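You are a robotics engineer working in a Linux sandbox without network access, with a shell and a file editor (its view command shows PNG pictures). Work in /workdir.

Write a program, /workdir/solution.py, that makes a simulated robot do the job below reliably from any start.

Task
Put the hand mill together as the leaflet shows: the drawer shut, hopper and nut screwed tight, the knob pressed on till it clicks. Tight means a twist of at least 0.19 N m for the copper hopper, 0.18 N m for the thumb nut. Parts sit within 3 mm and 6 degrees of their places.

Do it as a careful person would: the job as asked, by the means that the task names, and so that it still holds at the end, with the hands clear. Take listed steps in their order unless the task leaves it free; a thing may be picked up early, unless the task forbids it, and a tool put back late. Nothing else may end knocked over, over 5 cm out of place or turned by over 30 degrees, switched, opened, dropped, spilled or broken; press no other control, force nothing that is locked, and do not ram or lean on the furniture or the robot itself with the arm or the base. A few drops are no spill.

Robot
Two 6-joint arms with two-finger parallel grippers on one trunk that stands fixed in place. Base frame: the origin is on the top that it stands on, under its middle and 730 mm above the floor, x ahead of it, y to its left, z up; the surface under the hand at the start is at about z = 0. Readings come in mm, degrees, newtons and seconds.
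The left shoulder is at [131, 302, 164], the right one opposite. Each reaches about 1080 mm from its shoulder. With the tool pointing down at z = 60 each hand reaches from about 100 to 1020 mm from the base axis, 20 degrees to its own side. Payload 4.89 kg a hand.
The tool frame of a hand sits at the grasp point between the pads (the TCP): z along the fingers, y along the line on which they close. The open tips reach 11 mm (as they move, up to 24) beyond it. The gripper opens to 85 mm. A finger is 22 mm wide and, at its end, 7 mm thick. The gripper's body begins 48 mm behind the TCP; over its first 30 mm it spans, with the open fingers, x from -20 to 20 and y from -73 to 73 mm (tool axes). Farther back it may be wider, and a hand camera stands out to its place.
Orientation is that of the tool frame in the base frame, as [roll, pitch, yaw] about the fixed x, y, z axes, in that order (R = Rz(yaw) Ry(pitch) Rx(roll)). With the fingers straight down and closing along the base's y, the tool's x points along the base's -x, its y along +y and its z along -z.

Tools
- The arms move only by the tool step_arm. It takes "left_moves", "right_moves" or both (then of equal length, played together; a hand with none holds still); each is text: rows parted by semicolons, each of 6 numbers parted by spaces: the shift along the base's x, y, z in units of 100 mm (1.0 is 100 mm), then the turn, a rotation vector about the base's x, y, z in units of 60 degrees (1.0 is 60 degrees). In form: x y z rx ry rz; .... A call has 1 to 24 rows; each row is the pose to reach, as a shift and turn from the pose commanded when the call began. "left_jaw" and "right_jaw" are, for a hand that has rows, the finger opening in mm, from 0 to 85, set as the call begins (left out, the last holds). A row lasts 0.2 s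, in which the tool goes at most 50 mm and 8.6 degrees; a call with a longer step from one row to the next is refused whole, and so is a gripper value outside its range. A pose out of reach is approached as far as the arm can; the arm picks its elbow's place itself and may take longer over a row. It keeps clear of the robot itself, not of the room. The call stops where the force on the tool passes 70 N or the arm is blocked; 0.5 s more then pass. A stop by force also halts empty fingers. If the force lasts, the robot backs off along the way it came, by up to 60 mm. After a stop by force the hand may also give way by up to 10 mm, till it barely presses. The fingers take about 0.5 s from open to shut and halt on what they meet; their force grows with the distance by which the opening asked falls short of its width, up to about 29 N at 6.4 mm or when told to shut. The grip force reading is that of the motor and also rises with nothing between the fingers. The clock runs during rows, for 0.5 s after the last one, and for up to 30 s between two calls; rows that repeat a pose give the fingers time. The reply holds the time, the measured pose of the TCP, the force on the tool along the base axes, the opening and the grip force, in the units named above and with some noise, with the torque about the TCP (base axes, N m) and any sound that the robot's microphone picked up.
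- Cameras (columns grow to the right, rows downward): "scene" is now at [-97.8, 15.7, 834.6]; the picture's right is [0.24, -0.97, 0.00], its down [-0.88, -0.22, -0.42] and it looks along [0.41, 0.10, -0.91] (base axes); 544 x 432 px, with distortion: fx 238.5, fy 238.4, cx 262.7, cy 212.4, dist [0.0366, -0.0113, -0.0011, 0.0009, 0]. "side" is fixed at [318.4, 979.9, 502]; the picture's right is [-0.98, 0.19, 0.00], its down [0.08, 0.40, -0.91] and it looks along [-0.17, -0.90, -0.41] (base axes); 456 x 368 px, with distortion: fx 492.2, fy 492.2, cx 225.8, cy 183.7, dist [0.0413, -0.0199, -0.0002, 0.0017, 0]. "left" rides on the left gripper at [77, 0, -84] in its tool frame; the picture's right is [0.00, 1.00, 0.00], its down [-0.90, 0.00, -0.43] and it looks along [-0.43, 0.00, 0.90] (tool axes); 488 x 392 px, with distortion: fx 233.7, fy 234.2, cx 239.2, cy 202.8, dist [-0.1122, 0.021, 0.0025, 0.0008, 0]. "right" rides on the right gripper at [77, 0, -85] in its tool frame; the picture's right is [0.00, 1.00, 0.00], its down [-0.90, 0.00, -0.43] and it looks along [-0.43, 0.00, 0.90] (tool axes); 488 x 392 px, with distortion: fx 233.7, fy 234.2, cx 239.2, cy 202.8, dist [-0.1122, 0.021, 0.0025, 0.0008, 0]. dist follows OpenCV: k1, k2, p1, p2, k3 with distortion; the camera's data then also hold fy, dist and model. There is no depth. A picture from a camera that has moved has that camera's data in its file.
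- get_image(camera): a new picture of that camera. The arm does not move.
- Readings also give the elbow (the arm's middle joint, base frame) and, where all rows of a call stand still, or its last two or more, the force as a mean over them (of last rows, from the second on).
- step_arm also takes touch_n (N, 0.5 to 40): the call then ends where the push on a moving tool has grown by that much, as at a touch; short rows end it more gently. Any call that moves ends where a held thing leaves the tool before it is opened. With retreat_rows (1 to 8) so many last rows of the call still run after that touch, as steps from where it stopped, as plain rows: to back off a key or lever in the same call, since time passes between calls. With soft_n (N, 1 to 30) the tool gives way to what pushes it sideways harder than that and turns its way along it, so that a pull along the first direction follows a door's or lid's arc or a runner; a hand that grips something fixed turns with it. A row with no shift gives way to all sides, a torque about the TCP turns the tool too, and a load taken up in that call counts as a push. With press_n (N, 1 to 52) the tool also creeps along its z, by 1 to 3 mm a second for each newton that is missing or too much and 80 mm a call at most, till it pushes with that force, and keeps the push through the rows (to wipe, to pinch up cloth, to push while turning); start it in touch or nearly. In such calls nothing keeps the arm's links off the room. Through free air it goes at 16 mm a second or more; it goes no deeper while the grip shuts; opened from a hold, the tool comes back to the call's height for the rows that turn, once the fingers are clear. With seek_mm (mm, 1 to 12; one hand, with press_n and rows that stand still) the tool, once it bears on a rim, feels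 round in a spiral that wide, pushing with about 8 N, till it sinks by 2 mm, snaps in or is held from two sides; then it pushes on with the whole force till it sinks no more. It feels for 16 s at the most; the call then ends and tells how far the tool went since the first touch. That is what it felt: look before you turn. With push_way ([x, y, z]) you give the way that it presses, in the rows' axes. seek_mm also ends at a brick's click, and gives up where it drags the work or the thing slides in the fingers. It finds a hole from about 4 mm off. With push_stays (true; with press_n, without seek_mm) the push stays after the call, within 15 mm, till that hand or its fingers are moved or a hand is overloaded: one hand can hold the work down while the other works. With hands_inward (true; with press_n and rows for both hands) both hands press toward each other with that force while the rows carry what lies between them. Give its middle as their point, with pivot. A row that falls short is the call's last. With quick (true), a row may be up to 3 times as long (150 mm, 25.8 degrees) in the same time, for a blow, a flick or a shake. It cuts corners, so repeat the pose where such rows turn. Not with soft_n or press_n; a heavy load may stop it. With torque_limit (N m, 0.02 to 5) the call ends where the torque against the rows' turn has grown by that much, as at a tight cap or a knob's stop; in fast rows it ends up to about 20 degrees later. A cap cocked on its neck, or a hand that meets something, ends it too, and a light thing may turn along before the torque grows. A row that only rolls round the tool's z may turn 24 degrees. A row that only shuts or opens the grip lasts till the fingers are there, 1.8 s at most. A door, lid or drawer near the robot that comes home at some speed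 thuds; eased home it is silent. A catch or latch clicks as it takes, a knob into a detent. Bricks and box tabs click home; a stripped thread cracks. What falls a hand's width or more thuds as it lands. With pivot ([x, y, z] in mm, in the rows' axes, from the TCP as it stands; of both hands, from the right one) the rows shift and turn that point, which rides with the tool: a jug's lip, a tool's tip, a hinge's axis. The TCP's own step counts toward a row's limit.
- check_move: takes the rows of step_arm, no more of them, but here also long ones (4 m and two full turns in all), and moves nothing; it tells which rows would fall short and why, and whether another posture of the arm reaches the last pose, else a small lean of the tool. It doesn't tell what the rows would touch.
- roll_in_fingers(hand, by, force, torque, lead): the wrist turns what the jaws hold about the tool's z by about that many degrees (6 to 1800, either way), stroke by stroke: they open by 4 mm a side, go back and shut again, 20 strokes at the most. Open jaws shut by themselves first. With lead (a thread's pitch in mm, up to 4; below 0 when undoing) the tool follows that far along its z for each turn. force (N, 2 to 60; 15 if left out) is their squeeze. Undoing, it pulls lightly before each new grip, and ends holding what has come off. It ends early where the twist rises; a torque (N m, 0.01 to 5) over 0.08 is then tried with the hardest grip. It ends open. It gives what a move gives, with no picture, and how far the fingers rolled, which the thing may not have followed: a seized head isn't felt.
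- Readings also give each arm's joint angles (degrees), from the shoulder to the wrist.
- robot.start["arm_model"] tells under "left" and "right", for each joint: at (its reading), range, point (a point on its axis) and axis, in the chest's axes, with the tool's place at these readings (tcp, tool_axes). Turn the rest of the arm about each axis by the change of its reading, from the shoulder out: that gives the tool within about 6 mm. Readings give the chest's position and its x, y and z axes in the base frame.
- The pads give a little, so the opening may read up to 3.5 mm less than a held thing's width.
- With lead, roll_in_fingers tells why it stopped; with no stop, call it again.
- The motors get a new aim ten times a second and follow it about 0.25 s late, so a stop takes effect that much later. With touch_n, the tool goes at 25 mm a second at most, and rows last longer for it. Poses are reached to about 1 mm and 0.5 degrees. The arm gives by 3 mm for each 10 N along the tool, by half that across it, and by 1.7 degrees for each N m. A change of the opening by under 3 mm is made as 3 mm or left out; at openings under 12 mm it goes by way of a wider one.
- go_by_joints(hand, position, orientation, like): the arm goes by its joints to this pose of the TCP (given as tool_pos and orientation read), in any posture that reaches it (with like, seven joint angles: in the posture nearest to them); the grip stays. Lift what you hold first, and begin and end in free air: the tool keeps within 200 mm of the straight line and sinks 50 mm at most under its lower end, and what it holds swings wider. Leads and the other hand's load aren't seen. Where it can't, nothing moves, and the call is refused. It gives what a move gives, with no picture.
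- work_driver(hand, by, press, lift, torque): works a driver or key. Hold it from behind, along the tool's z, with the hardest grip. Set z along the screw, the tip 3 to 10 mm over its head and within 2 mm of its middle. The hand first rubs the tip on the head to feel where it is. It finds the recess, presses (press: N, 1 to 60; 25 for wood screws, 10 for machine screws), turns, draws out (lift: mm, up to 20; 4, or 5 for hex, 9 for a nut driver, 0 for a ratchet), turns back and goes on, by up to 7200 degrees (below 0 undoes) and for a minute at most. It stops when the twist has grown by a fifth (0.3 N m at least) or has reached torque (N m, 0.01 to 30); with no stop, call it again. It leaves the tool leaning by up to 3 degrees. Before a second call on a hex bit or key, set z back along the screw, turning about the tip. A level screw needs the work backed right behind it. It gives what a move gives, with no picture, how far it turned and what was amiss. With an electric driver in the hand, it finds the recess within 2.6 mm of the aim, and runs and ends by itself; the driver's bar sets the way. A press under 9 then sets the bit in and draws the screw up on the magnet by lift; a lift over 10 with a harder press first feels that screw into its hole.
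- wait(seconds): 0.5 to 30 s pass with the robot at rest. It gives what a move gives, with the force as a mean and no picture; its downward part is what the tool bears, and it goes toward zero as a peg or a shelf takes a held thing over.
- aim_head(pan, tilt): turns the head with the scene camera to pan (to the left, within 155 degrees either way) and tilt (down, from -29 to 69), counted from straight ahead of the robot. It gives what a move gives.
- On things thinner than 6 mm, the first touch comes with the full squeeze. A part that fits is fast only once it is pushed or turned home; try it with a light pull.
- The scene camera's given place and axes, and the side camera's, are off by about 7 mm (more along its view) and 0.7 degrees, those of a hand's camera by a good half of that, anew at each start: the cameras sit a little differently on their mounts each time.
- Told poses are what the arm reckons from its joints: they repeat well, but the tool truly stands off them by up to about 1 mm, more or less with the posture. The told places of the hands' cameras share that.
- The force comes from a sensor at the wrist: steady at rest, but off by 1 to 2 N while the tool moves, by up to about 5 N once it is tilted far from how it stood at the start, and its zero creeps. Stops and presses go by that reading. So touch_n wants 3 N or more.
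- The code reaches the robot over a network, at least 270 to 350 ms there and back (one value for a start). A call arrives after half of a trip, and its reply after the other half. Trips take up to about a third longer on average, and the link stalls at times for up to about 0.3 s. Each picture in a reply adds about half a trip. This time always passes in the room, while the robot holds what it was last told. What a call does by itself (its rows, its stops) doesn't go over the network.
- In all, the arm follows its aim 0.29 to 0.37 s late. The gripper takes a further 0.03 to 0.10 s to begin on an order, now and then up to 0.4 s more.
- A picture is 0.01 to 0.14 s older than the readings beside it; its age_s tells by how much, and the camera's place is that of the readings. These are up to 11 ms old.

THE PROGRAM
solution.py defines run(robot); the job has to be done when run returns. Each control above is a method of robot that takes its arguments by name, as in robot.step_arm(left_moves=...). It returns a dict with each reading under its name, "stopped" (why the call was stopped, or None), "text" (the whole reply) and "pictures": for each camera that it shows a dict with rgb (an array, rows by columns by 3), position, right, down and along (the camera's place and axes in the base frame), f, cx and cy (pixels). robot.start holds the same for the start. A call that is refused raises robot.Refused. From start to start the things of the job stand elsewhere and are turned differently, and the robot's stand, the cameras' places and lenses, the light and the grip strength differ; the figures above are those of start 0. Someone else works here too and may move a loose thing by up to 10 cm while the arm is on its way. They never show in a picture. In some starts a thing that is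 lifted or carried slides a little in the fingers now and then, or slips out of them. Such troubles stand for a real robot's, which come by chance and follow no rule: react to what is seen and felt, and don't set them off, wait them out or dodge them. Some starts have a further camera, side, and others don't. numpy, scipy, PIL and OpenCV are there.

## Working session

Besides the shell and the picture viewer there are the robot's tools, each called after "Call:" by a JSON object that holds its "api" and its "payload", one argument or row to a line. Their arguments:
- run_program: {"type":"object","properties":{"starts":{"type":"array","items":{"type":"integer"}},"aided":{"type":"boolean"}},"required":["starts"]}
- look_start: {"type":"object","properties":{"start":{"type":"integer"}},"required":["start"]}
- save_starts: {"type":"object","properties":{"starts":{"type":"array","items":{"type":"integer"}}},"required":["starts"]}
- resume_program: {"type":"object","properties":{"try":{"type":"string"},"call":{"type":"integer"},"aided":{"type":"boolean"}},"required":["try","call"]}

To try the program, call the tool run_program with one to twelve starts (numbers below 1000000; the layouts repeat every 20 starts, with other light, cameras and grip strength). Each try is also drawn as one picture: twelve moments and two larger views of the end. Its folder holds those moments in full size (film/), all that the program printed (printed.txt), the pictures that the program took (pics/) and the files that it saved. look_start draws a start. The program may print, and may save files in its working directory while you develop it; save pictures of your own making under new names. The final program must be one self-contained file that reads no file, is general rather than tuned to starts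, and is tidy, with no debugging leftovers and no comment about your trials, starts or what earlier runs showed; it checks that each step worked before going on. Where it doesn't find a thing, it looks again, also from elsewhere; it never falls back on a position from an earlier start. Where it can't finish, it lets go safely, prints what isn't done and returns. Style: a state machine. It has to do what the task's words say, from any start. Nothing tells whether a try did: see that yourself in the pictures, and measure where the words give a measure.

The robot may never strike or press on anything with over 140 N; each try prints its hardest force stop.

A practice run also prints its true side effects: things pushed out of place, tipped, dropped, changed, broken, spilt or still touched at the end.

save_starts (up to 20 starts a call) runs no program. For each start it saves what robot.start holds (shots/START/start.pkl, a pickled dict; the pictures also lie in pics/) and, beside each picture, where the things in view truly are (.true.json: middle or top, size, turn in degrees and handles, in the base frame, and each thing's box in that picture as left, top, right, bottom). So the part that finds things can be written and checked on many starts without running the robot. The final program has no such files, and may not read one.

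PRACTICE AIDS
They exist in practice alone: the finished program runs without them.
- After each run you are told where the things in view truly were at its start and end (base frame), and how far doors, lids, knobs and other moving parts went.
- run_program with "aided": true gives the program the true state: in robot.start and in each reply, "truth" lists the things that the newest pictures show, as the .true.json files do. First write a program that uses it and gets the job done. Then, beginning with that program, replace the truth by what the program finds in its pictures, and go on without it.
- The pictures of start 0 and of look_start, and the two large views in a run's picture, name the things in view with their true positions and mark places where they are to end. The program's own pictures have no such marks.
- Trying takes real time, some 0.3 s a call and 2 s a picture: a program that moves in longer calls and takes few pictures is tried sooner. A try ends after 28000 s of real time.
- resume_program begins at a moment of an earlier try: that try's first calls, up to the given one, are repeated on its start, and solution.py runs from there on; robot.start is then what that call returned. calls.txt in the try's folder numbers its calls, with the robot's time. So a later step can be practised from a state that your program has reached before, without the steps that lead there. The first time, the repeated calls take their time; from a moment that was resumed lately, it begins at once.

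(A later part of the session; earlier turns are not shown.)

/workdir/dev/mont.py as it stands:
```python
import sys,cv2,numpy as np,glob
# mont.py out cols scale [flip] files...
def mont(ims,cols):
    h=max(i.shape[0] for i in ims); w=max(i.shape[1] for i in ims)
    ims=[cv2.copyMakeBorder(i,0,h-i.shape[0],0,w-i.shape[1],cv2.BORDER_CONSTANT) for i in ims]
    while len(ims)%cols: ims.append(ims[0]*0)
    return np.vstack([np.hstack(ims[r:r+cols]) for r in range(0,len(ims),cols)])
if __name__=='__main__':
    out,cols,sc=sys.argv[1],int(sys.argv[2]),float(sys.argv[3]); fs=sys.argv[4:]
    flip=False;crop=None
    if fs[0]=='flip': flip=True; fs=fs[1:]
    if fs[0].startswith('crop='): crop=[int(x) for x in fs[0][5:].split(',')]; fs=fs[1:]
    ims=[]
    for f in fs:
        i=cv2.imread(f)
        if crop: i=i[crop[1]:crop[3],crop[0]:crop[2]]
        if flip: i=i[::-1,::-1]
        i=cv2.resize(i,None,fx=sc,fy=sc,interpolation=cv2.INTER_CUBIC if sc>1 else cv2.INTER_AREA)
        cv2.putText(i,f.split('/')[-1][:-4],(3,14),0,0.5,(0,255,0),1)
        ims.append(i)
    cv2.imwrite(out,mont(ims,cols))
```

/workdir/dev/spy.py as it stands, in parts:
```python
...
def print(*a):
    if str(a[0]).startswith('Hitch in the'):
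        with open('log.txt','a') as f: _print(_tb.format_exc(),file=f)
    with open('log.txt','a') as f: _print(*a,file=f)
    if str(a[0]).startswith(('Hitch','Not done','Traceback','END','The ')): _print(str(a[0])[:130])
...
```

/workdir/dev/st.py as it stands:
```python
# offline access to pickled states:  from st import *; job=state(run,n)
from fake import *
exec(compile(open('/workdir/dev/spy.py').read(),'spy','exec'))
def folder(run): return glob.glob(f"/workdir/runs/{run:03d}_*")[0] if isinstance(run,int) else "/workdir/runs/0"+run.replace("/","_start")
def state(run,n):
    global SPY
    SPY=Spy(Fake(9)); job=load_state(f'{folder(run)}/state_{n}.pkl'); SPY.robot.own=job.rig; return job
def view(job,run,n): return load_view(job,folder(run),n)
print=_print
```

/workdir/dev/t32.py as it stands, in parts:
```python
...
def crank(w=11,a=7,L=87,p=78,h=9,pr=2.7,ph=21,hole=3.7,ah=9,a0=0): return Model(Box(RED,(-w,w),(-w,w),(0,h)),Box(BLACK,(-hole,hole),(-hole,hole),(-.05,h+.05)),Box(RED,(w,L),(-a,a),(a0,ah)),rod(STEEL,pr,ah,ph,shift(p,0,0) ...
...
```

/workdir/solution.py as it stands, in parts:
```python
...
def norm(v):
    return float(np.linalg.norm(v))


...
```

Call:
{"api": "run_program", "payload": {
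  "starts": [125,129,130,131,132,135,137,126,128,134,136,122],
  "aided": false
}}

```text
start 125: the program ran to its end; ended at 1346 s after 555 calls; force stops 0; side effects: none; picture: runs/059_start125/film.png
truly, at the start (base frame, mm): hand mill stand middle [250.0, -50.0, 50.0], turned -90.0 degrees; spice drawer middle [202.0, 100.0, 30.0], turned -90.0 degrees; cone spindle middle [224.0, 346.0, 10.0], turned 178.0 degrees; grinding ring middle [229.0, 187.0, 24.0], turned -79.0 degrees; hopper lid middle [322.0, -264.0, 21.0], turned -26.0 degrees; setting collar middle [121.0, -137.0, 17.0], turned -115.0 degrees; mill crank middle [221.0, -231.0, 23.0], turned 104.0 degrees; mill brush middle [190.0, -318.0, 51.0], turned -90.0 degrees; copper hopper middle [342.0, 101.0, 42.0], turned -113.0 degrees; thumb nut middle [79.0, 152.0, 9.0], turned -103.0 degrees; crank knob middle [251.0, -324.0, 28.0], turned -19.0 degrees; lunch jar leaflet middle [527.0, 170.0, 133.0], turned -90.0 degrees; hand mill leaflet middle [506.0, -335.0, 133.0], turned -87.0 degrees; blue board middle [250.0, -50.0, 6.0], turned -90.0 degrees
truly, at the end (base frame, mm): hand mill stand middle [250.0, -50.0, 50.0], turned -90.0 degrees; spice drawer middle [247.0, -49.0, 42.0], turned -90.0 degrees; cone spindle middle [264.0, -50.0, 129.0], turned 177.0 degrees; grinding ring middle [264.0, -50.0, 92.0], turned -103.0 degrees; hopper lid middle [264.0, -50.0, 143.0], turned 26.0 degrees; setting collar middle [265.0, -49.0, 158.0], turned 102.0 degrees; mill crank middle [266.0, -88.0, 174.0], turned -88.0 degrees; mill brush middle [234.0, -116.0, 63.0], turned 116.0 degrees; copper hopper middle [265.0, -50.0, 110.0], turned -122.0 degrees; thumb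 nut middle [264.0, -50.0, 181.0], turned -90.0 degrees; crank knob middle [267.0, -128.0, 189.0], turned 55.0 degrees; hand mill leaflet middle [506.0, -335.0, 133.0], turned -87.0 degrees; lunch jar leaflet middle [527.0, 170.0, 133.0], turned -90.0 degrees
Done: find everything
Done: put the drawer in
Done: shut the drawer
Done: put the spindle in
Done: put the ring in
Done: put the hopper in
Done: screw the hopper tight
Done: put the lid in
Done: put the collar in
Done: put the crank in
Done: put the nut in
Done: screw the nut tight on the held crank
Done: turn the crank to its place
Done: put the knob in
Done: press the knob on till it clicks
Done: put the brush in
Done: look the mill over

start 129: the program ran to its end; ended at 1488 s after 606 calls; force stops 0; side effects: none; picture: runs/059_start129/film.png
truly, at the start (base frame, mm): hand mill stand middle [300.0, 50.0, 50.0], turned -90.0 degrees; spice drawer middle [252.0, 200.0, 30.0], turned -90.0 degrees; cone spindle middle [238.0, 336.0, 67.0], turned -23.0 degrees; grinding ring middle [385.0, 334.0, 24.0], turned 123.0 degrees; hopper lid middle [359.0, -137.0, 21.0], turned -24.0 degrees; setting collar middle [187.0, -239.0, 17.0], turned -16.0 degrees; mill crank middle [295.0, -123.0, 23.0], turned -90.0 degrees; mill brush middle [240.0, -218.0, 51.0], turned -90.0 degrees; copper hopper middle [380.0, 200.0, 42.0], turned -90.0 degrees; thumb nut middle [272.0, -259.0, 21.0], turned 142.0 degrees; crank knob middle [173.0, -61.0, 28.0], turned -4.0 degrees; lunch jar leaflet middle [577.0, 270.0, 133.0], turned -90.0 degrees; hand mill leaflet middle [557.0, -235.0, 133.0], turned -92.0 degrees; blue board middle [300.0, 50.0, 6.0], turned -90.0 degrees
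truly, at the end (base frame, mm): hand mill stand middle [300.0, 50.0, 50.0], turned -90.0 degrees; spice drawer middle [297.0, 51.0, 42.0], turned -90.0 degrees; cone spindle middle [315.0, 51.0, 129.0], turned 175.0 degrees; grinding ring middle [315.0, 50.0, 92.0], turned 76.0 degrees; hopper lid middle [315.0, 50.0, 143.0], turned -27.0 degrees; setting collar middle [315.0, 51.0, 158.0], turned -169.0 degrees; mill crank middle [315.0, 13.0, 174.0], turned -90.0 degrees; mill brush middle [286.0, -16.0, 63.0], turned 141.0 degrees; copper hopper middle [315.0, 50.0, 110.0], turned -116.0 degrees; thumb nut middle [315.0, 51.0, 181.0], turned 135.0 degrees; crank knob middle [315.0, -27.0, 189.0], turned 41.0 degrees; lunch jar leaflet middle [577.0, 270.0, 133.0], turned -90.0 degrees; hand mill leaflet middle [557.0, -235.0, 133.0], turned -92.0 degrees
Done: find everything
Done: put the drawer in
Done: shut the drawer
Done: put the spindle in
Done: put the ring in
Done: put the hopper in
Done: screw the hopper tight
Hitch: the lid slipped out of the fingers
Done: put the lid in
Done: put the collar in
Done: put the crank in
Hitch: the nut slipped out of the fingers
Hitch: there is no way to set the nut down
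Done: put the nut in
Done: screw the nut tight on the held crank
Done: turn the crank to its place
Done: put the knob in
Done: press the knob on till it clicks
Done: put the brush in
Done: look the mill over

start 130: the program ran to its end; ended at 1317 s after 522 calls; force stops 0; side effects: none; picture: runs/059_start130/film.png
truly, at the start (base frame, mm): hand mill stand middle [406.0, -58.0, 50.0], turned -172.0 degrees; spice drawer middle [302.0, 100.0, 30.0], turned -90.0 degrees; cone spindle middle [237.0, 187.0, 67.0], turned 104.0 degrees; grinding ring middle [342.0, 229.0, 24.0], turned 76.0 degrees; hopper lid middle [474.0, -226.0, 21.0], turned 5.0 degrees; setting collar middle [215.0, -213.0, 14.0], turned -155.0 degrees; mill crank middle [345.0, -223.0, 23.0], turned -90.0 degrees; mill brush middle [290.0, -318.0, 51.0], turned -90.0 degrees; copper hopper middle [463.0, 100.0, 42.0], turned -68.0 degrees; thumb nut middle [234.0, -327.0, 21.0], turned -76.0 degrees; crank knob middle [186.0, -154.0, 13.0], turned 91.0 degrees; hand mill leaflet middle [627.0, -270.0, 133.0], turned -90.0 degrees; lunch jar leaflet middle [627.0, 170.0, 133.0], turned -90.0 degrees; blue board middle [350.0, -50.0, 6.0], turned -90.0 degrees
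truly, at the end (base frame, mm): hand mill stand middle [406.0, -58.0, 50.0], turned -173.0 degrees; spice drawer middle [405.0, -55.0, 42.0], turned -173.0 degrees; cone spindle middle [409.0, -73.0, 129.0], turned -178.0 degrees; grinding ring middle [408.0, -73.0, 92.0], turned 60.0 degrees; hopper lid middle [408.0, -73.0, 143.0], turned 26.0 degrees; setting collar middle [409.0, -73.0, 158.0], turned -137.0 degrees; mill crank middle [371.0, -78.0, 174.0], turned -172.0 degrees; mill brush middle [339.0, -51.0, 63.0], turned 94.0 degrees; copper hopper middle [408.0, -73.0, 110.0], turned -123.0 degrees; thumb nut middle [409.0, -73.0, 181.0], turned 9.0 degrees; crank knob middle [331.0, -83.0, 189.0], turned 106.0 degrees; hand mill leaflet middle [627.0, -270.0, 133.0], turned -90.0 degrees; lunch jar leaflet middle [627.0, 170.0, 133.0], turned -90.0 degrees
Done: find everything
Done: put the drawer in
Done: shut the drawer
Done: put the spindle in
Done: put the ring in
Done: put the hopper in
Done: screw the hopper tight
Hitch: the lid slipped out of the fingers
Done: put the lid in
Done: put the collar in
Done: put the crank in
Done: put the nut in
Done: screw the nut tight on the held crank
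Done: turn the crank to its place
Done: put the knob in
Hitch: the knob is not to be seen in the mill
Done: press the knob on till it clicks
Done: put the brush in
Done: look the mill over

start 131: the program ran to its end; ended at 1206 s after 484 calls; force stops 0; side effects: none; picture: runs/059_start131/film.png
truly, at the start (base frame, mm): hand mill stand middle [393.0, 100.0, 50.0], turned -90.0 degrees; spice drawer middle [302.0, 250.0, 30.0], turned -90.0 degrees; cone spindle middle [353.0, 362.0, 67.0], turned 93.0 degrees; grinding ring middle [434.0, 345.0, 24.0], turned -94.0 degrees; hopper lid middle [471.0, -74.0, 21.0], turned 176.0 degrees; setting collar middle [407.0, -189.0, 17.0], turned 81.0 degrees; mill crank middle [336.0, -59.0, 23.0], turned 141.0 degrees; mill brush middle [290.0, -168.0, 51.0], turned -90.0 degrees; copper hopper middle [467.0, 236.0, 42.0], turned 157.0 degrees; thumb nut middle [243.0, -206.0, 21.0], turned 172.0 degrees; crank knob middle [512.0, -147.0, 13.0], turned 131.0 degrees; lunch jar leaflet middle [627.0, 320.0, 133.0], turned -90.0 degrees; hand mill leaflet middle [628.0, -142.0, 133.0], turned -90.0 degrees
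truly, at the end (base frame, mm): hand mill stand middle [393.0, 101.0, 50.0], turned -90.0 degrees; spice drawer middle [390.0, 101.0, 42.0], turned -90.0 degrees; cone spindle middle [408.0, 101.0, 129.0], turned -96.0 degrees; grinding ring middle [408.0, 101.0, 92.0], turned -140.0 degrees; hopper lid middle [408.0, 101.0, 143.0], turned -160.0 degrees; setting collar middle [408.0, 101.0, 158.0], turned -23.0 degrees; mill crank middle [407.0, 63.0, 174.0], turned -91.0 degrees; mill brush middle [377.0, 35.0, 63.0], turned 153.0 degrees; copper hopper middle [408.0, 101.0, 110.0], turned 147.0 degrees; thumb nut middle [408.0, 101.0, 181.0], turned -68.0 degrees; crank knob middle [407.0, 23.0, 189.0], turned 50.0 degrees; lunch jar leaflet middle [627.0, 320.0, 133.0], turned -90.0 degrees; hand mill leaflet middle [628.0, -142.0, 133.0], turned -90.0 degrees
Done: find everything
Done: put the drawer in
Done: shut the drawer
Done: put the spindle in
Done: put the ring in
Done: put the hopper in
Done: screw the hopper tight
Done: put the lid in
Done: put the collar in
Done: put the crank in
Done: put the nut in
Done: screw the nut tight on the held crank
Done: turn the crank to its place
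Done: put the knob in
Done: press the knob on till it clicks
Done: put the brush in
Done: look the mill over

start 132: the program ran to its end; ended at 1141 s after 482 calls; force stops 0; side effects: none; picture: runs/059_start132/film.png
truly, at the start (base frame, mm): hand mill stand middle [295.0, -25.0, 50.0], turned -90.0 degrees; spice drawer middle [247.0, 125.0, 30.0], turned -90.0 degrees; cone spindle middle [403.0, 252.0, 67.0], turned -126.0 degrees; grinding ring middle [254.0, 232.0, 24.0], turned -109.0 degrees; hopper lid middle [370.0, -175.0, 21.0], turned -90.0 degrees; setting collar middle [200.0, -150.0, 17.0], turned 116.0 degrees; mill crank middle [290.0, -198.0, 23.0], turned -90.0 degrees; mill brush middle [235.0, -293.0, 51.0], turned -90.0 degrees; copper hopper middle [417.0, 120.0, 42.0], turned 69.0 degrees; thumb nut middle [172.0, -89.0, 21.0], turned -55.0 degrees; crank knob middle [410.0, -264.0, 28.0], turned 35.0 degrees; hand mill leaflet middle [565.0, -234.0, 133.0], turned -92.0 degrees; lunch jar leaflet middle [577.0, 220.0, 133.0], turned -90.0 degrees; blue board middle [295.0, -25.0, 6.0], turned -90.0 degrees
truly, at the end (base frame, mm): hand mill stand middle [295.0, -25.0, 50.0], turned -90.0 degrees; spice drawer middle [292.0, -25.0, 42.0], turned -90.0 degrees; cone spindle middle [310.0, -24.0, 129.0], turned 94.0 degrees; grinding ring middle [310.0, -25.0, 92.0], turned -125.0 degrees; hopper lid middle [310.0, -24.0, 143.0], turned -48.0 degrees; setting collar middle [310.0, -24.0, 158.0], turned 24.0 degrees; mill crank middle [310.0, -62.0, 174.0], turned -90.0 degrees; mill brush middle [280.0, -91.0, 63.0], turned 153.0 degrees; copper hopper middle [310.0, -25.0, 110.0], turned 56.0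 degrees; thumb nut middle [310.0, -24.0, 181.0], turned 125.0 degrees; crank knob middle [310.0, -102.0, 188.0], turned 120.0 degrees; hand mill leaflet middle [565.0, -234.0, 133.0], turned -92.0 degrees; lunch jar leaflet middle [577.0, 220.0, 133.0], turned -90.0 degrees
Done: find everything
Done: put the drawer in
Done: shut the drawer
Done: put the spindle in
Done: put the ring in
Done: put the hopper in
Done: screw the hopper tight
Done: put the lid in
Done: put the collar in
Done: put the crank in
Done: put the nut in
Done: screw the nut tight on the held crank
Done: turn the crank to its place
Done: put the knob in
Done: press the knob on till it clicks
Done: put the brush in
Done: look the mill over

start 135: the program ran to its end; ended at 1221 s after 475 calls; force stops 0; side effects: none; picture: runs/059_start135/film.png
truly, at the start (base frame, mm): hand mill stand middle [228.0, 54.0, 50.0], turned 104.0 degrees; spice drawer middle [202.0, 200.0, 30.0], turned -90.0 degrees; cone spindle middle [438.0, 328.0, 49.0], turned -67.0 degrees; grinding ring middle [297.0, 337.0, 24.0], turned -13.0 degrees; hopper lid middle [372.0, -97.0, 21.0], turned -7.0 degrees; setting collar middle [286.0, -267.0, 13.0], turned 37.0 degrees; mill crank middle [248.0, -157.0, 23.0], turned -90.0 degrees; mill brush middle [190.0, -218.0, 51.0], turned -90.0 degrees; copper hopper middle [376.0, 248.0, 42.0], turned 61.0 degrees; thumb nut middle [107.0, -92.0, 9.0], turned -80.0 degrees; crank knob middle [354.0, -251.0, 28.0], turned -42.0 degrees; hand mill leaflet middle [527.0, -189.0, 133.0], turned -92.0 degrees; lunch jar leaflet middle [527.0, 270.0, 133.0], turned -90.0 degrees; blue board middle [250.0, 50.0, 6.0], turned -90.0 degrees
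truly, at the end (base frame, mm): hand mill stand middle [227.0, 54.0, 50.0], turned 104.0 degrees; spice drawer middle [230.0, 55.0, 42.0], turned 104.0 degrees; cone spindle middle [213.0, 50.0, 129.0], turned 8.0 degrees; grinding ring middle [213.0, 50.0, 92.0], turned -59.0 degrees; hopper lid middle [213.0, 50.0, 143.0], turned 42.0 degrees; setting collar middle [213.0, 50.0, 158.0], turned 118.0 degrees; mill crank middle [204.0, 87.0, 174.0], turned 103.0 degrees; mill brush middle [225.0, 121.0, 63.0], turned -25.0 degrees; copper hopper middle [213.0, 50.0, 110.0], turned 35.0 degrees; thumb nut middle [213.0, 50.0, 181.0], turned -14.0 degrees; crank knob middle [195.0, 126.0, 189.0], turned 45.0 degrees; lunch jar leaflet middle [527.0, 270.0, 133.0], turned -90.0 degrees; hand mill leaflet middle [527.0, -189.0, 133.0], turned -92.0 degrees
Done: find everything
Done: put the drawer in
Done: shut the drawer
Done: put the spindle in
Done: put the ring in
Done: put the hopper in
Done: screw the hopper tight
Done: put the lid in
Done: put the collar in
Done: put the crank in
Done: put the nut in
Done: screw the nut tight on the held crank
Done: turn the crank to its place
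Done: put the knob in
Hitch: the knob is not to be seen in the mill
Done: press the knob on till it clicks
Done: put the brush in
Done: look the mill over

start 137: the program ran to its end; ended at 1179 s after 491 calls; force stops 0; side effects: none; picture: runs/059_start137/film.png
truly, at the start (base frame, mm): hand mill stand middle [389.0, -30.0, 50.0], turned -7.0 degrees; spice drawer middle [303.0, 139.0, 30.0], turned -92.0 degrees; cone spindle middle [220.0, -69.0, 67.0], turned 8.0 degrees; grinding ring middle [242.0, 20.0, 24.0], turned 27.0 degrees; hopper lid middle [415.0, -166.0, 21.0], turned -92.0 degrees; setting collar middle [324.0, -295.0, 17.0], turned 100.0 degrees; mill crank middle [334.0, -185.0, 23.0], turned -92.0 degrees; mill brush middle [275.0, -278.0, 51.0], turned -92.0 degrees; copper hopper middle [404.0, 112.0, 42.0], turned -4.0 degrees; thumb nut middle [462.0, -248.0, 21.0], turned 95.0 degrees; crank knob middle [263.0, -234.0, 28.0], turned 9.0 degrees; lunch jar leaflet middle [627.0, 220.0, 133.0], turned -90.0 degrees; hand mill leaflet middle [607.0, -224.0, 133.0], turned -89.0 degrees; blue board middle [346.0, -13.0, 6.0], turned -92.0 degrees
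truly, at the end (base frame, mm): hand mill stand middle [388.0, -30.0, 50.0], turned -7.0 degrees; spice drawer middle [387.0, -33.0, 42.0], turned -7.0 degrees; cone spindle middle [390.0, -15.0, 129.0], turned -12.0 degrees; grinding ring middle [390.0, -16.0, 92.0], turned 25.0 degrees; hopper lid middle [390.0, -15.0, 143.0], turned -65.0 degrees; setting collar middle [389.0, -16.0, 158.0], turned 115.0 degrees; mill crank middle [427.0, -20.0, 174.0], turned -7.0 degrees; mill brush middle [453.0, -53.0, 63.0], turned -109.0 degrees; copper hopper middle [390.0, -15.0, 110.0], turned -8.0 degrees; thumb nut middle [390.0, -15.0, 181.0], turned 34.0 degrees; crank knob middle [467.0, -25.0, 189.0], turned 45.0 degrees; hand mill leaflet middle [607.0, -224.0, 133.0], turned -89.0 degrees; lunch jar leaflet middle [627.0, 220.0, 133.0], turned -90.0 degrees
Done: find everything
Done: put the drawer in
Done: shut the drawer
Done: put the spindle in
Done: put the ring in
Done: put the hopper in
Done: screw the hopper tight
Done: put the lid in
Done: put the collar in
Done: put the crank in
Done: put the nut in
Done: screw the nut tight on the held crank
Done: turn the crank to its place
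Done: put the knob in
Done: press the knob on till it clicks
Done: put the brush in
Done: look the mill over

start 126: the program ran to its end; ended at 1242 s after 511 calls; force stops 0; side effects: none; picture: runs/059_start126/film.png
truly, at the start (base frame, mm): hand mill stand middle [350.0, 50.0, 50.0], turned -90.0 degrees; spice drawer middle [302.0, 200.0, 30.0], turned -90.0 degrees; cone spindle middle [435.0, 353.0, 67.0], turned 124.0 degrees; grinding ring middle [297.0, 303.0, 24.0], turned -161.0 degrees; hopper lid middle [458.0, -123.0, 21.0], turned -114.0 degrees; setting collar middle [366.0, -252.0, 17.0], turned -35.0 degrees; mill crank middle [345.0, -123.0, 23.0], turned -90.0 degrees; mill brush middle [290.0, -218.0, 51.0], turned -90.0 degrees; copper hopper middle [423.0, 266.0, 42.0], turned -130.0 degrees; thumb nut middle [518.0, -222.0, 9.0], turned -129.0 degrees; crank knob middle [206.0, -58.0, 16.0], turned 91.0 degrees; hand mill leaflet middle [627.0, -170.0, 133.0], turned -90.0 degrees; lunch jar leaflet middle [627.0, 270.0, 133.0], turned -90.0 degrees; blue board middle [350.0, 50.0, 6.0], turned -90.0 degrees
truly, at the end (base frame, mm): hand mill stand middle [350.0, 50.0, 50.0], turned -90.0 degrees; spice drawer middle [347.0, 50.0, 42.0], turned -90.0 degrees; cone spindle middle [365.0, 51.0, 129.0], turned -95.0 degrees; grinding ring middle [365.0, 50.0, 92.0], turned -176.0 degrees; hopper lid middle [365.0, 51.0, 143.0], turned -87.0 degrees; setting collar middle [365.0, 51.0, 158.0], turned -176.0 degrees; mill crank middle [365.0, 13.0, 174.0], turned -89.0 degrees; mill brush middle [336.0, -16.0, 63.0], turned 154.0 degrees; copper hopper middle [365.0, 50.0, 110.0], turned -152.0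 degrees; thumb nut middle [365.0, 51.0, 181.0], turned -52.0 degrees; crank knob middle [366.0, -27.0, 189.0], turned 125.0 degrees; lunch jar leaflet middle [627.0, 270.0, 133.0], turned -90.0 degrees; hand mill leaflet middle [627.0, -170.0, 133.0], turned -90.0 degrees
Done: find everything
Done: put the drawer in
Done: shut the drawer
Done: put the spindle in
Done: put the ring in
Done: put the hopper in
Done: screw the hopper tight
Done: put the lid in
Done: put the collar in
Done: put the crank in
Hitch: the nut slipped out of the fingers
Done: put the nut in
Hitch: the nut is not to be seen in the mill
Done: screw the nut tight on the held crank
Done: turn the crank to its place
Done: put the knob in
Done: press the knob on till it clicks
Done: put the brush in
Done: look the mill over

start 128: the program ran to its end; ended at 1229 s after 487 calls; force stops 0; side effects: none; picture: runs/059_start128/film.png
truly, at the start (base frame, mm): hand mill stand middle [281.0, 8.0, 50.0], turned -15.0 degrees; spice drawer middle [253.0, 161.0, 30.0], turned -92.0 degrees; cone spindle middle [282.0, 245.0, 67.0], turned -83.0 degrees; grinding ring middle [264.0, 310.0, 24.0], turned 62.0 degrees; hopper lid middle [278.0, -145.0, 21.0], turned 14.0 degrees; setting collar middle [157.0, -151.0, 15.0], turned 122.0 degrees; mill crank middle [418.0, 2.0, 23.0], turned -100.0 degrees; mill brush middle [228.0, -257.0, 51.0], turned -92.0 degrees; copper hopper middle [360.0, 172.0, 42.0], turned -72.0 degrees; thumb nut middle [212.0, -123.0, 21.0], turned -92.0 degrees; crank knob middle [188.0, -248.0, 28.0], turned -81.0 degrees; hand mill leaflet middle [556.0, -276.0, 133.0], turned -88.0 degrees; lunch jar leaflet middle [577.0, 220.0, 133.0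], turned -90.0 degrees; blue board middle [296.0, 10.0, 6.0], turned -92.0 degrees
truly, at the end (base frame, mm): hand mill stand middle [280.0, 9.0, 50.0], turned -15.0 degrees; spice drawer middle [279.0, 6.0, 42.0], turned -15.0 degrees; cone spindle middle [284.0, 24.0, 129.0], turned 160.0 degrees; grinding ring middle [284.0, 23.0, 92.0], turned 41.0 degrees; hopper lid middle [284.0, 24.0, 143.0], turned 9.0 degrees; setting collar middle [284.0, 23.0, 158.0], turned -81.0 degrees; mill crank middle [320.0, 14.0, 174.0], turned -15.0 degrees; mill brush middle [340.0, -23.0, 63.0], turned -135.0 degrees; copper hopper middle [284.0, 24.0, 110.0], turned -86.0 degrees; thumb nut middle [284.0, 24.0, 181.0], turned -178.0 degrees; crank knob middle [359.0, 4.0, 188.0], turned 88.0 degrees; hand mill leaflet middle [556.0, -276.0, 133.0], turned -88.0 degrees; lunch jar leaflet middle [577.0, 220.0, 133.0], turned -90.0 degrees
Done: find everything
Done: put the drawer in
Done: shut the drawer
Done: put the spindle in
Done: put the ring in
Done: put the hopper in
Done: screw the hopper tight
Done: put the lid in
Done: put the collar in
Done: put the crank in
Done: put the nut in
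Done: screw the nut tight on the held crank
Done: turn the crank to its place
Done: put the knob in
Done: press the knob on till it clicks
Done: put the brush in
Done: look the mill over

start 134: the program ran to its end; ended at 2385 s after 858 calls; force stops 0; side effects: none; picture: runs/059_start134/film.png
truly, at the start (base frame, mm): hand mill stand middle [250.0, -50.0, 50.0], turned -90.0 degrees; spice drawer middle [200.0, 123.0, 30.0], turned 126.0 degrees; cone spindle middle [44.0, -67.0, 10.0], turned 88.0 degrees; grinding ring middle [326.0, 186.0, 24.0], turned -45.0 degrees; hopper lid middle [262.0, -264.0, 21.0], turned -4.0 degrees; setting collar middle [268.0, -365.0, 14.0], turned -167.0 degrees; mill crank middle [397.0, -197.0, 11.0], turned -88.0 degrees; mill brush middle [190.0, -318.0, 51.0], turned -90.0 degrees; copper hopper middle [316.0, 103.0, 42.0], turned -180.0 degrees; thumb nut middle [111.0, -180.0, 15.0], turned 29.0 degrees; crank knob middle [379.0, -310.0, 28.0], turned 37.0 degrees; lunch jar leaflet middle [527.0, 170.0, 133.0], turned -90.0 degrees; hand mill leaflet middle [522.0, -296.0, 133.0], turned -92.0 degrees; blue board middle [250.0, -50.0, 6.0], turned -90.0 degrees
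truly, at the end (base frame, mm): hand mill stand middle [250.0, -50.0, 50.0], turned -90.0 degrees; spice drawer middle [247.0, -50.0, 42.0], turned -90.0 degrees; cone spindle middle [265.0, -49.0, 129.0], turned 176.0 degrees; grinding ring middle [265.0, -50.0, 92.0], turned -69.0 degrees; hopper lid middle [265.0, -50.0, 143.0], turned 30.0 degrees; setting collar middle [265.0, -49.0, 158.0], turned -65.0 degrees; mill crank middle [266.0, -87.0, 174.0], turned -89.0 degrees; mill brush middle [235.0, -116.0, 63.0], turned 113.0 degrees; copper hopper middle [265.0, -50.0, 110.0], turned 178.0 degrees; thumb nut middle [265.0, -49.0, 181.0], turned 62.0 degrees; crank knob middle [267.0, -127.0, 189.0], turned 133.0 degrees; hand mill leaflet middle [522.0, -296.0, 133.0], turned -92.0 degrees; lunch jar leaflet middle [527.0, 170.0, 133.0], turned -90.0 degrees
Done: find everything
Hitch: the left hand met something: stopped in row 7 (left hand): the force on the tool changed by as much as was asked; the commanded pose now lies on the row's line, as far along as the tool got
Hitch: the left hand met something: stopped in row 7 (left hand): the force on the tool changed by as much as was asked; the commanded pose now lies on the row's line, as far along as the tool got
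Hitch: the left hand met something: stopped in row 7 (left hand): the force on the tool changed by as much as was asked; the commanded pose now lies on the row's line, as far along as the tool got
Hitch: the left hand met something: stopped in row 7 (left hand): the force on the tool changed by as much as was asked; the commanded pose now lies on the row's line, as far along as the tool got
Done: put the drawer in
Done: shut the drawer
Done: put the spindle in
Done: put the ring in
Done: put the hopper in
Done: screw the hopper tight
Done: put the lid in
The collar sits 4 mm off its seat and is set in anew.
Done: put the collar in
Done: put the crank in
Done: put the nut in
Done: screw the nut tight on the held crank
Done: turn the crank to its place
Done: put the knob in
Done: press the knob on till it clicks
Done: put the brush in
Done: look the mill over

start 136: the program ran to its end; ended at 1256 s after 506 calls; force stops 0; side effects: none; picture: runs/059_start136/film.png
truly, at the start (base frame, mm): hand mill stand middle [314.0, 83.0, 50.0], turned -96.0 degrees; spice drawer middle [354.0, 278.0, 30.0], turned 179.0 degrees; cone spindle middle [152.0, 316.0, 10.0], turned 87.0 degrees; grinding ring middle [264.0, 403.0, 24.0], turned 121.0 degrees; hopper lid middle [436.0, -79.0, 21.0], turned 84.0 degrees; setting collar middle [336.0, -192.0, 17.0], turned -4.0 degrees; mill crank middle [338.0, -83.0, 23.0], turned -92.0 degrees; mill brush middle [279.0, -175.0, 51.0], turned -92.0 degrees; copper hopper middle [450.0, 223.0, 42.0], turned -157.0 degrees; thumb nut middle [246.0, -52.0, 21.0], turned 123.0 degrees; crank knob middle [187.0, -124.0, 13.0], turned -87.0 degrees; lunch jar leaflet middle [627.0, 320.0, 133.0], turned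 -90.0 degrees; hand mill leaflet middle [620.0, -136.0, 133.0], turned -90.0 degrees; blue board middle [351.0, 90.0, 6.0], turned -92.0 degrees
truly, at the end (base frame, mm): hand mill stand middle [314.0, 84.0, 50.0], turned -96.0 degrees; spice drawer middle [311.0, 84.0, 42.0], turned -96.0 degrees; cone spindle middle [329.0, 83.0, 129.0], turned -102.0 degrees; grinding ring middle [329.0, 82.0, 92.0], turned 80.0 degrees; hopper lid middle [329.0, 82.0, 143.0], turned 107.0 degrees; setting collar middle [329.0, 83.0, 158.0], turned -142.0 degrees; mill crank middle [325.0, 45.0, 174.0], turned -97.0 degrees; mill brush middle [292.0, 20.0, 63.0], turned 127.0 degrees; copper hopper middle [329.0, 82.0, 110.0], turned -179.0 degrees; thumb nut middle [329.0, 83.0, 181.0], turned -64.0 degrees; crank knob middle [320.0, 5.0, 189.0], turned -4.0 degrees; lunch jar leaflet middle [627.0, 320.0, 133.0], turned -90.0 degrees; hand mill leaflet middle [620.0, -136.0, 133.0], turned -90.0 degrees
Done: find everything
Done: put the drawer in
Done: shut the drawer
Done: put the spindle in
Done: put the ring in
Done: put the hopper in
Done: screw the hopper tight
Done: put the lid in
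Done: put the collar in
Done: put the crank in
Done: put the nut in
Done: screw the nut tight on the held crank
Done: turn the crank to its place
Done: put the knob in
Done: press the knob on till it clicks
Done: put the brush in
Done: look the mill over

start 122: the program ran to its end; ended at 1468 s after 560 calls; force stops 0; side effects: none; picture: runs/059_start122/film.png
truly, at the start (base frame, mm): hand mill stand middle [350.0, -50.0, 50.0], turned -90.0 degrees; spice drawer middle [297.0, 126.0, 30.0], turned 125.0 degrees; cone spindle middle [396.0, 338.0, 10.0], turned 1.0 degrees; grinding ring middle [443.0, 185.0, 24.0], turned -115.0 degrees; hopper lid middle [488.0, -209.0, 18.0], turned -83.0 degrees; setting collar middle [226.0, -74.0, 17.0], turned -146.0 degrees; mill crank middle [306.0, -215.0, 23.0], turned -96.0 degrees; mill brush middle [290.0, -318.0, 51.0], turned -90.0 degrees; copper hopper middle [426.0, 86.0, 42.0], turned 20.0 degrees; thumb nut middle [390.0, -335.0, 21.0], turned -111.0 degrees; crank knob middle [498.0, -338.0, 13.0], turned -86.0 degrees; lunch jar leaflet middle [627.0, 170.0, 133.0], turned -90.0 degrees; hand mill leaflet middle [627.0, -270.0, 133.0], turned -90.0 degrees; blue board middle [350.0, -50.0, 6.0], turned -90.0 degrees
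truly, at the end (base frame, mm): hand mill stand middle [350.0, -50.0, 50.0], turned -90.0 degrees; spice drawer middle [347.0, -49.0, 42.0], turned -90.0 degrees; cone spindle middle [365.0, -49.0, 129.0], turned -95.0 degrees; grinding ring middle [365.0, -50.0, 92.0], turned -128.0 degrees; hopper lid middle [365.0, -50.0, 143.0], turned -32.0 degrees; setting collar middle [365.0, -49.0, 158.0], turned 44.0 degrees; mill crank middle [365.0, -87.0, 174.0], turned -90.0 degrees; mill brush middle [335.0, -116.0, 63.0], turned 179.0 degrees; copper hopper middle [365.0, -50.0, 110.0], turned 11.0 degrees; thumb nut middle [365.0, -49.0, 181.0], turned 107.0 degrees; crank knob middle [366.0, -127.0, 189.0], turned 171.0 degrees; hand mill leaflet middle [627.0, -270.0, 133.0], turned -90.0 degrees; lunch jar leaflet middle [627.0, 170.0, 133.0], turned -90.0 degrees
Done: find everything
Done: put the drawer in
Done: shut the drawer
Done: put the spindle in
Done: put the ring in
Done: put the hopper in
Done: screw the hopper tight
Done: put the lid in
Done: put the collar in
Done: put the crank in
Done: put the nut in
Done: screw the nut tight on the held crank
Hitch: the crank is not to be seen in the mill
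Done: turn the crank to its place
Done: put the knob in
Done: press the knob on till it clicks
Done: put the brush in
Done: look the mill over
```

```bash
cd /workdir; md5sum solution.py
python3 - <<'E'
import numpy as np
# start: stand(x,y,yaw), drawer, spindle, ring, lid, collar, crank(x,y,z,yaw), brush, hopper, nut, knob
D={125:[(250,-50,-90),(247,-49,42),(264,-50,129),(264,-50,92),(264,-50,143),(265,-49,158),(266,-88,174,-88),(234,-116,63),(265,-50,110),(264,-50,181),(267,-128,189)],
129:[(300,50,-90),(297,51,42),(315,51,129),(315,50,92),(315,50,143),(315,51,158),(315,13,174,-90),(286,-16,63),(315,50,110),(315,51,181),(315,-27,189)],
130:[(406,-58,-173),(405,-55,42),(409,-73,129),(408,-73,92),(408,-73,143),(409,-73,158),(371,-78,174,-172),(339,-51,63),(408,-73,110),(409,-73,181),(331,-83,189)],
131:[(393,101,-90),(390,101,42),(408,101,129),(408,101,92),(408,101,143),(408,101,158),(407,63,174,-91),(377,35,63),(408,101,110),(408,101,181),(407,23,189)],
132:[(295,-25,-90),(292,-25,42),(310,-24,129),(310,-25,92),(310,-24,143),(310,-24,158),(310,-62,174,-90),(280,-91,63),(310,-25,110),(310,-24,181),(310,-102,188)],
135:[(227,54,104),(230,55,42),(213,50,129),(213,50,92),(213,50,143),(213,50,158),(204,87,174,103),(225,121,63),(213,50,110),(213,50,181),(195,126,189)],
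137:[(388,-30,-7),(387,-33,42),(390,-15,129),(390,-16,92),(390,-15,143),(389,-16,158),(427,-20,174,-7),(453,-53,63),(390,-15,110),(390,-15,181),(467,-25,189)],
126:[(350,50,-90),(347,50,42),(365,51,129),(365,50,92),(365,51,143),(365,51,158),(365,13,174,-89),(336,-16,63),(365,50,110),(365,51,181),(366,-27,189)],
128:[(280,9,-15),(279,6,42),(284,24,129),(284,23,92),(284,24,143),(284,23,158),(320,14,174,-15),(340,-23,63),(284,24,110),(284,24,181),(359,4,188)],
134:[(250,-50,-90),(247,-50,42),(265,-49,129),(265,-50,92),(265,-50,143),(265,-49,158),(266,-87,174,-89),(235,-116,63),(265,-50,110),(265,-49,181),(267,-127,189)],
136:[(314,84,-96),(311,84,42),(329,83,129),(329,82,92),(329,82,143),(329,83,158),(325,45,174,-97),(292,20,63),(329,82,110),(329,83,181),(320,5,189)],
122:[(350,-50,-90),(347,-49,42),(365,-49,129),(365,-50,92),(365,-50,143),(365,-49,158),(365,-87,174,-90),(335,-116,63),(365,-50,110),(365,-49,181),(366,-127,189)]}
N='drawer spindle ring lid collar crank brush hopper nut knob'.split()
W=np.array([(0,-3,42),(0,15,129),(0,15,92),(0,15,143),(0,15,158.5),(38,15,174),(66,-15,63),(0,15,110),(0,15,181),(78,15,188.5)])
for s,d in D.items():
    x,y,a=d[0]; c,n=np.cos(np.radians(a)),np.sin(np.radians(a))
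    P=np.array([p[:3] for p in d[1:]],float)-(x,y,0); L=P@np.array([[c,-n,0],[n,c,0],[0,0,1]]); e=np.linalg.norm(L-W,axis=1)
    print(s,'worst %s %.1f mm'%(N[e.argmax()],e.max()),'crank turn',d[6][3]-a)
E
```

```text
24cbc7b95e11c8733b009d4af49fd588  solution.py
125 worst knob 2.1 mm crank turn 2
129 worst knob 1.1 mm crank turn 0
130 worst collar 1.3 mm crank turn 1
131 worst knob 1.1 mm crank turn -1
132 worst knob 1.1 mm crank turn 0
135 worst knob 1.5 mm crank turn -1
137 worst brush 1.3 mm crank turn 0
126 worst knob 1.5 mm crank turn 1
128 worst knob 0.9 mm crank turn 0
134 worst knob 2.3 mm crank turn 1
136 worst knob 0.9 mm crank turn -1
122 worst knob 1.5 mm crank turn 0
```

View /workdir/runs/059_start134/film.png

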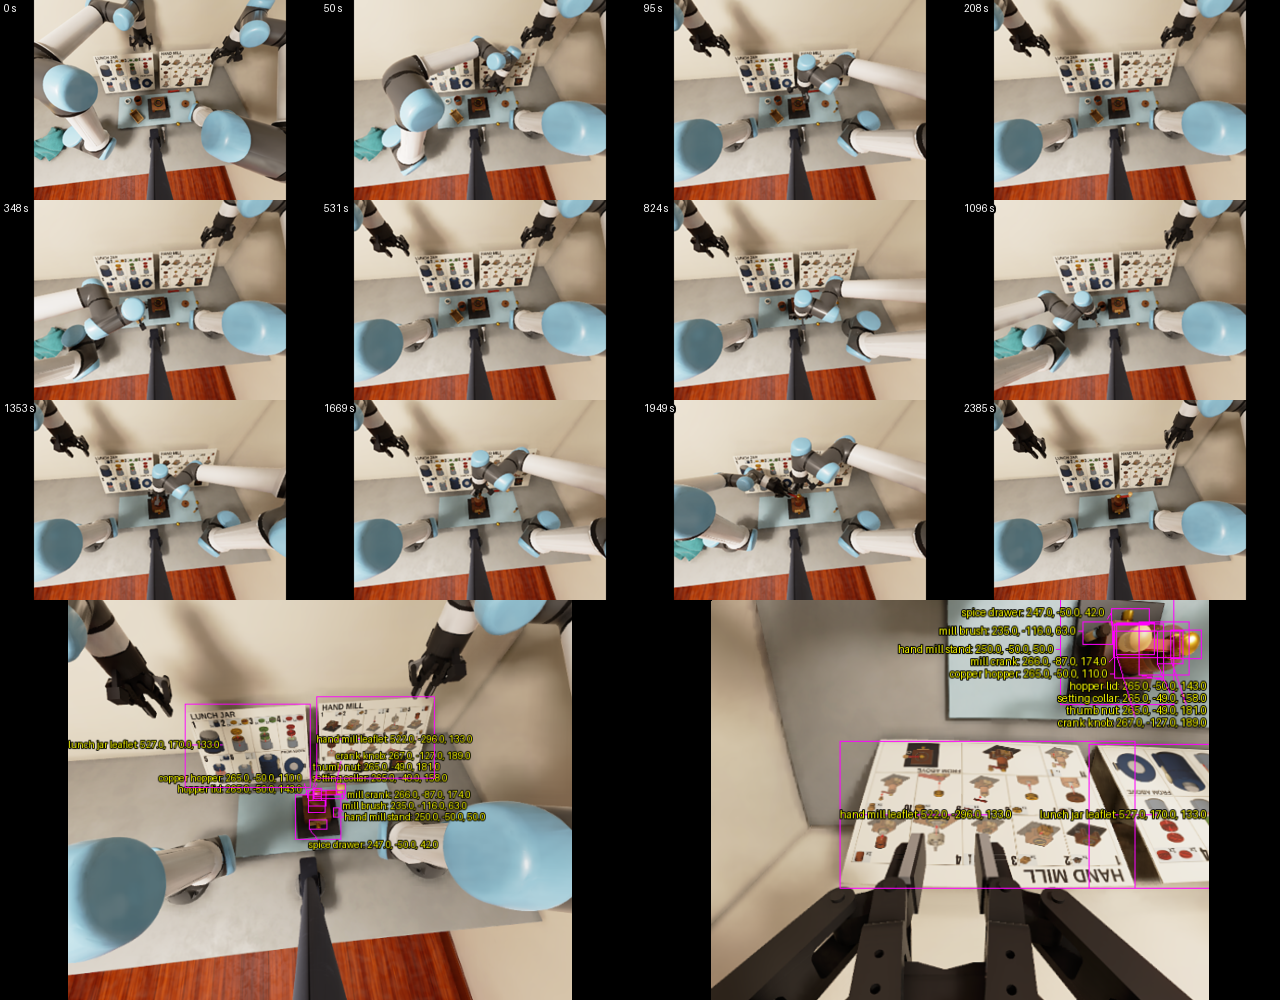

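```bash
cd /workdir; ls runs/059_start134/pics | grep png | awk -F_ '$1>55 && $1<260' | tr '\n' ' '; echo; python3 - <<'E'
import json,glob,os
fs=sorted(glob.glob('runs/059_start134/pics/*.json'),key=lambda f:int(os.path.basename(f).split('_')[0]))
for f in fs:
    n=int(os.path.basename(f).split('_')[0])
    if 60<n<135:
        d=json.load(open(f)); print(os.path.basename(f)[:-5],[round(x) for x in d['position']],[round(x,2) for x in d['along']])
E
```

```text
056_right.png 060_right.png 064_right.png 067_right.png 069_right.png 073_right.png 076_right.png 078_right.png 081_right.png 086_right.png 089_right.png 093_left.png 100_left.png 102_left.png 106_left.png 110_left.png 112_left.png 114_left.png 117_left.png 122_left.png 126_left.png 128_left.png 132_left.png 134_left.png 136_left.png 139_left.png 144_left.png 147_left.png 150_left.png 153_left.png 156_left.png 158_left.png 162_left.png 167_left.png 169_left.png 172_left.png 174_left.png 176_left.png 178_left.png 180_left.png 184_left.png 186_left.png 188_left.png 192_right.png 194_right.png 196_right.png 200_left.png 202_left.png 204_left.png 208_right.png 210_right.png 212_right.png 215_right.png 217_right.png 220_right.png 223_left.png 225_left.png 227_left.png 231_right.png 233_right.png 235_right.png 238_right.png 240_right.png 244_right.png 247_right.png 249_right.png 251_right.png 255_right.png 258_right.png 
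064_right [331, -272, 244] [-0.36, -0.53, -0.76]
067_right [176, -341, 251] [0.57, -0.15, -0.81]
069_right [274, -437, 259] [-0.05, 0.5, -0.86]
073_right [126, -94, 190] [-0.13, -0.63, -0.76]
076_right [39, -191, 196] [0.58, 0.09, -0.81]
078_right [136, -229, 202] [-0.24, 0.45, -0.86]
081_right [45, -63, 204] [-0.16, -0.21, -0.97]
086_right [22, -60, 204] [0.33, -0.12, -0.94]
089_right [84, -175, 165] [-0.28, 0.72, -0.63]
093_left [151, 88, 192] [0.35, 0.25, -0.9]
100_left [282, 234, 297] [-0.38, -0.52, -0.76]
102_left [111, 257, 286] [0.39, -0.59, -0.7]
106_left [209, -16, 297] [-0.04, 0.65, -0.76]
110_left [236, 202, 204] [-0.27, -0.59, -0.76]
112_left [98, 130, 196] [0.71, -0.05, -0.7]
114_left [223, 38, 204] [-0.17, 0.63, -0.76]
117_left [152, 87, 193] [0.35, 0.26, -0.9]
122_left [278, 236, 298] [-0.37, -0.53, -0.76]
126_left [55, 52, 284] [0.64, 0.31, -0.7]
128_left [215, -15, 297] [-0.07, 0.65, -0.76]
132_left [242, 199, 204] [-0.31, -0.57, -0.76]
134_left [100, 139, 195] [0.71, -0.11, -0.7]
```

```bash
cd /workdir; P=runs/059_start134/pics; python3 dev/mont.py /tmp/a.png 3 0.85 flip $P/093_left.png $P/112_left.png $P/117_left.png $P/134_left.png $P/139_left.png $P/162_left.png; sed -n 91,99p runs/059_start134/calls.txt; cat dev/why.py | head -20
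```

```text
91 272.0 s get_image
92 272.7 s check_move
93 275.2 s step_arm
94 280.4 s step_arm
95 282.5 s step_arm
96 282.9 s get_image
97 288.4 s step_arm
98 290.4 s step_arm
99 290.8 s get_image
from dry import *
from st import *
import collections
def why(job,name,step=15):
    rig,b,pl=job.rig,job.bench,job.planner; part=PARTS[name]; P=b.pose(name); pl.near={name}
    print(name,place_of(P),'tilt %.0f'%angle_between(P[:3,2],Z))
    for arm in rig.arms:
        C=collections.Counter(); best=[]; L=arm.linkage
        for g in [g for h in part.holds for g in grips(part,h)][::3]:
            for spin in range(0,360 if part.round else 1,step):
                T=P@turn(Z*spin)@g.pose
                if not np.isfinite(slant_cost(T[None],1)[0]): continue
                q=L.posture(T)
                if q is None: C['noik']+=1; continue
                H=gripper(round(g.width+14))
                if carry(T,H.hull)[:,2].min()<1.2: C['table']+=1; continue
                bad=[n for n in rig.things if not pl.fits(H,T,1.2,2.5,among=[n])]
                if bad: C['hand:'+bad[0]]+=1; continue
                O=rig.other(arm); room=rig.arm_room(arm,q,O.waiting,False)[0]
                if room<0:
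```

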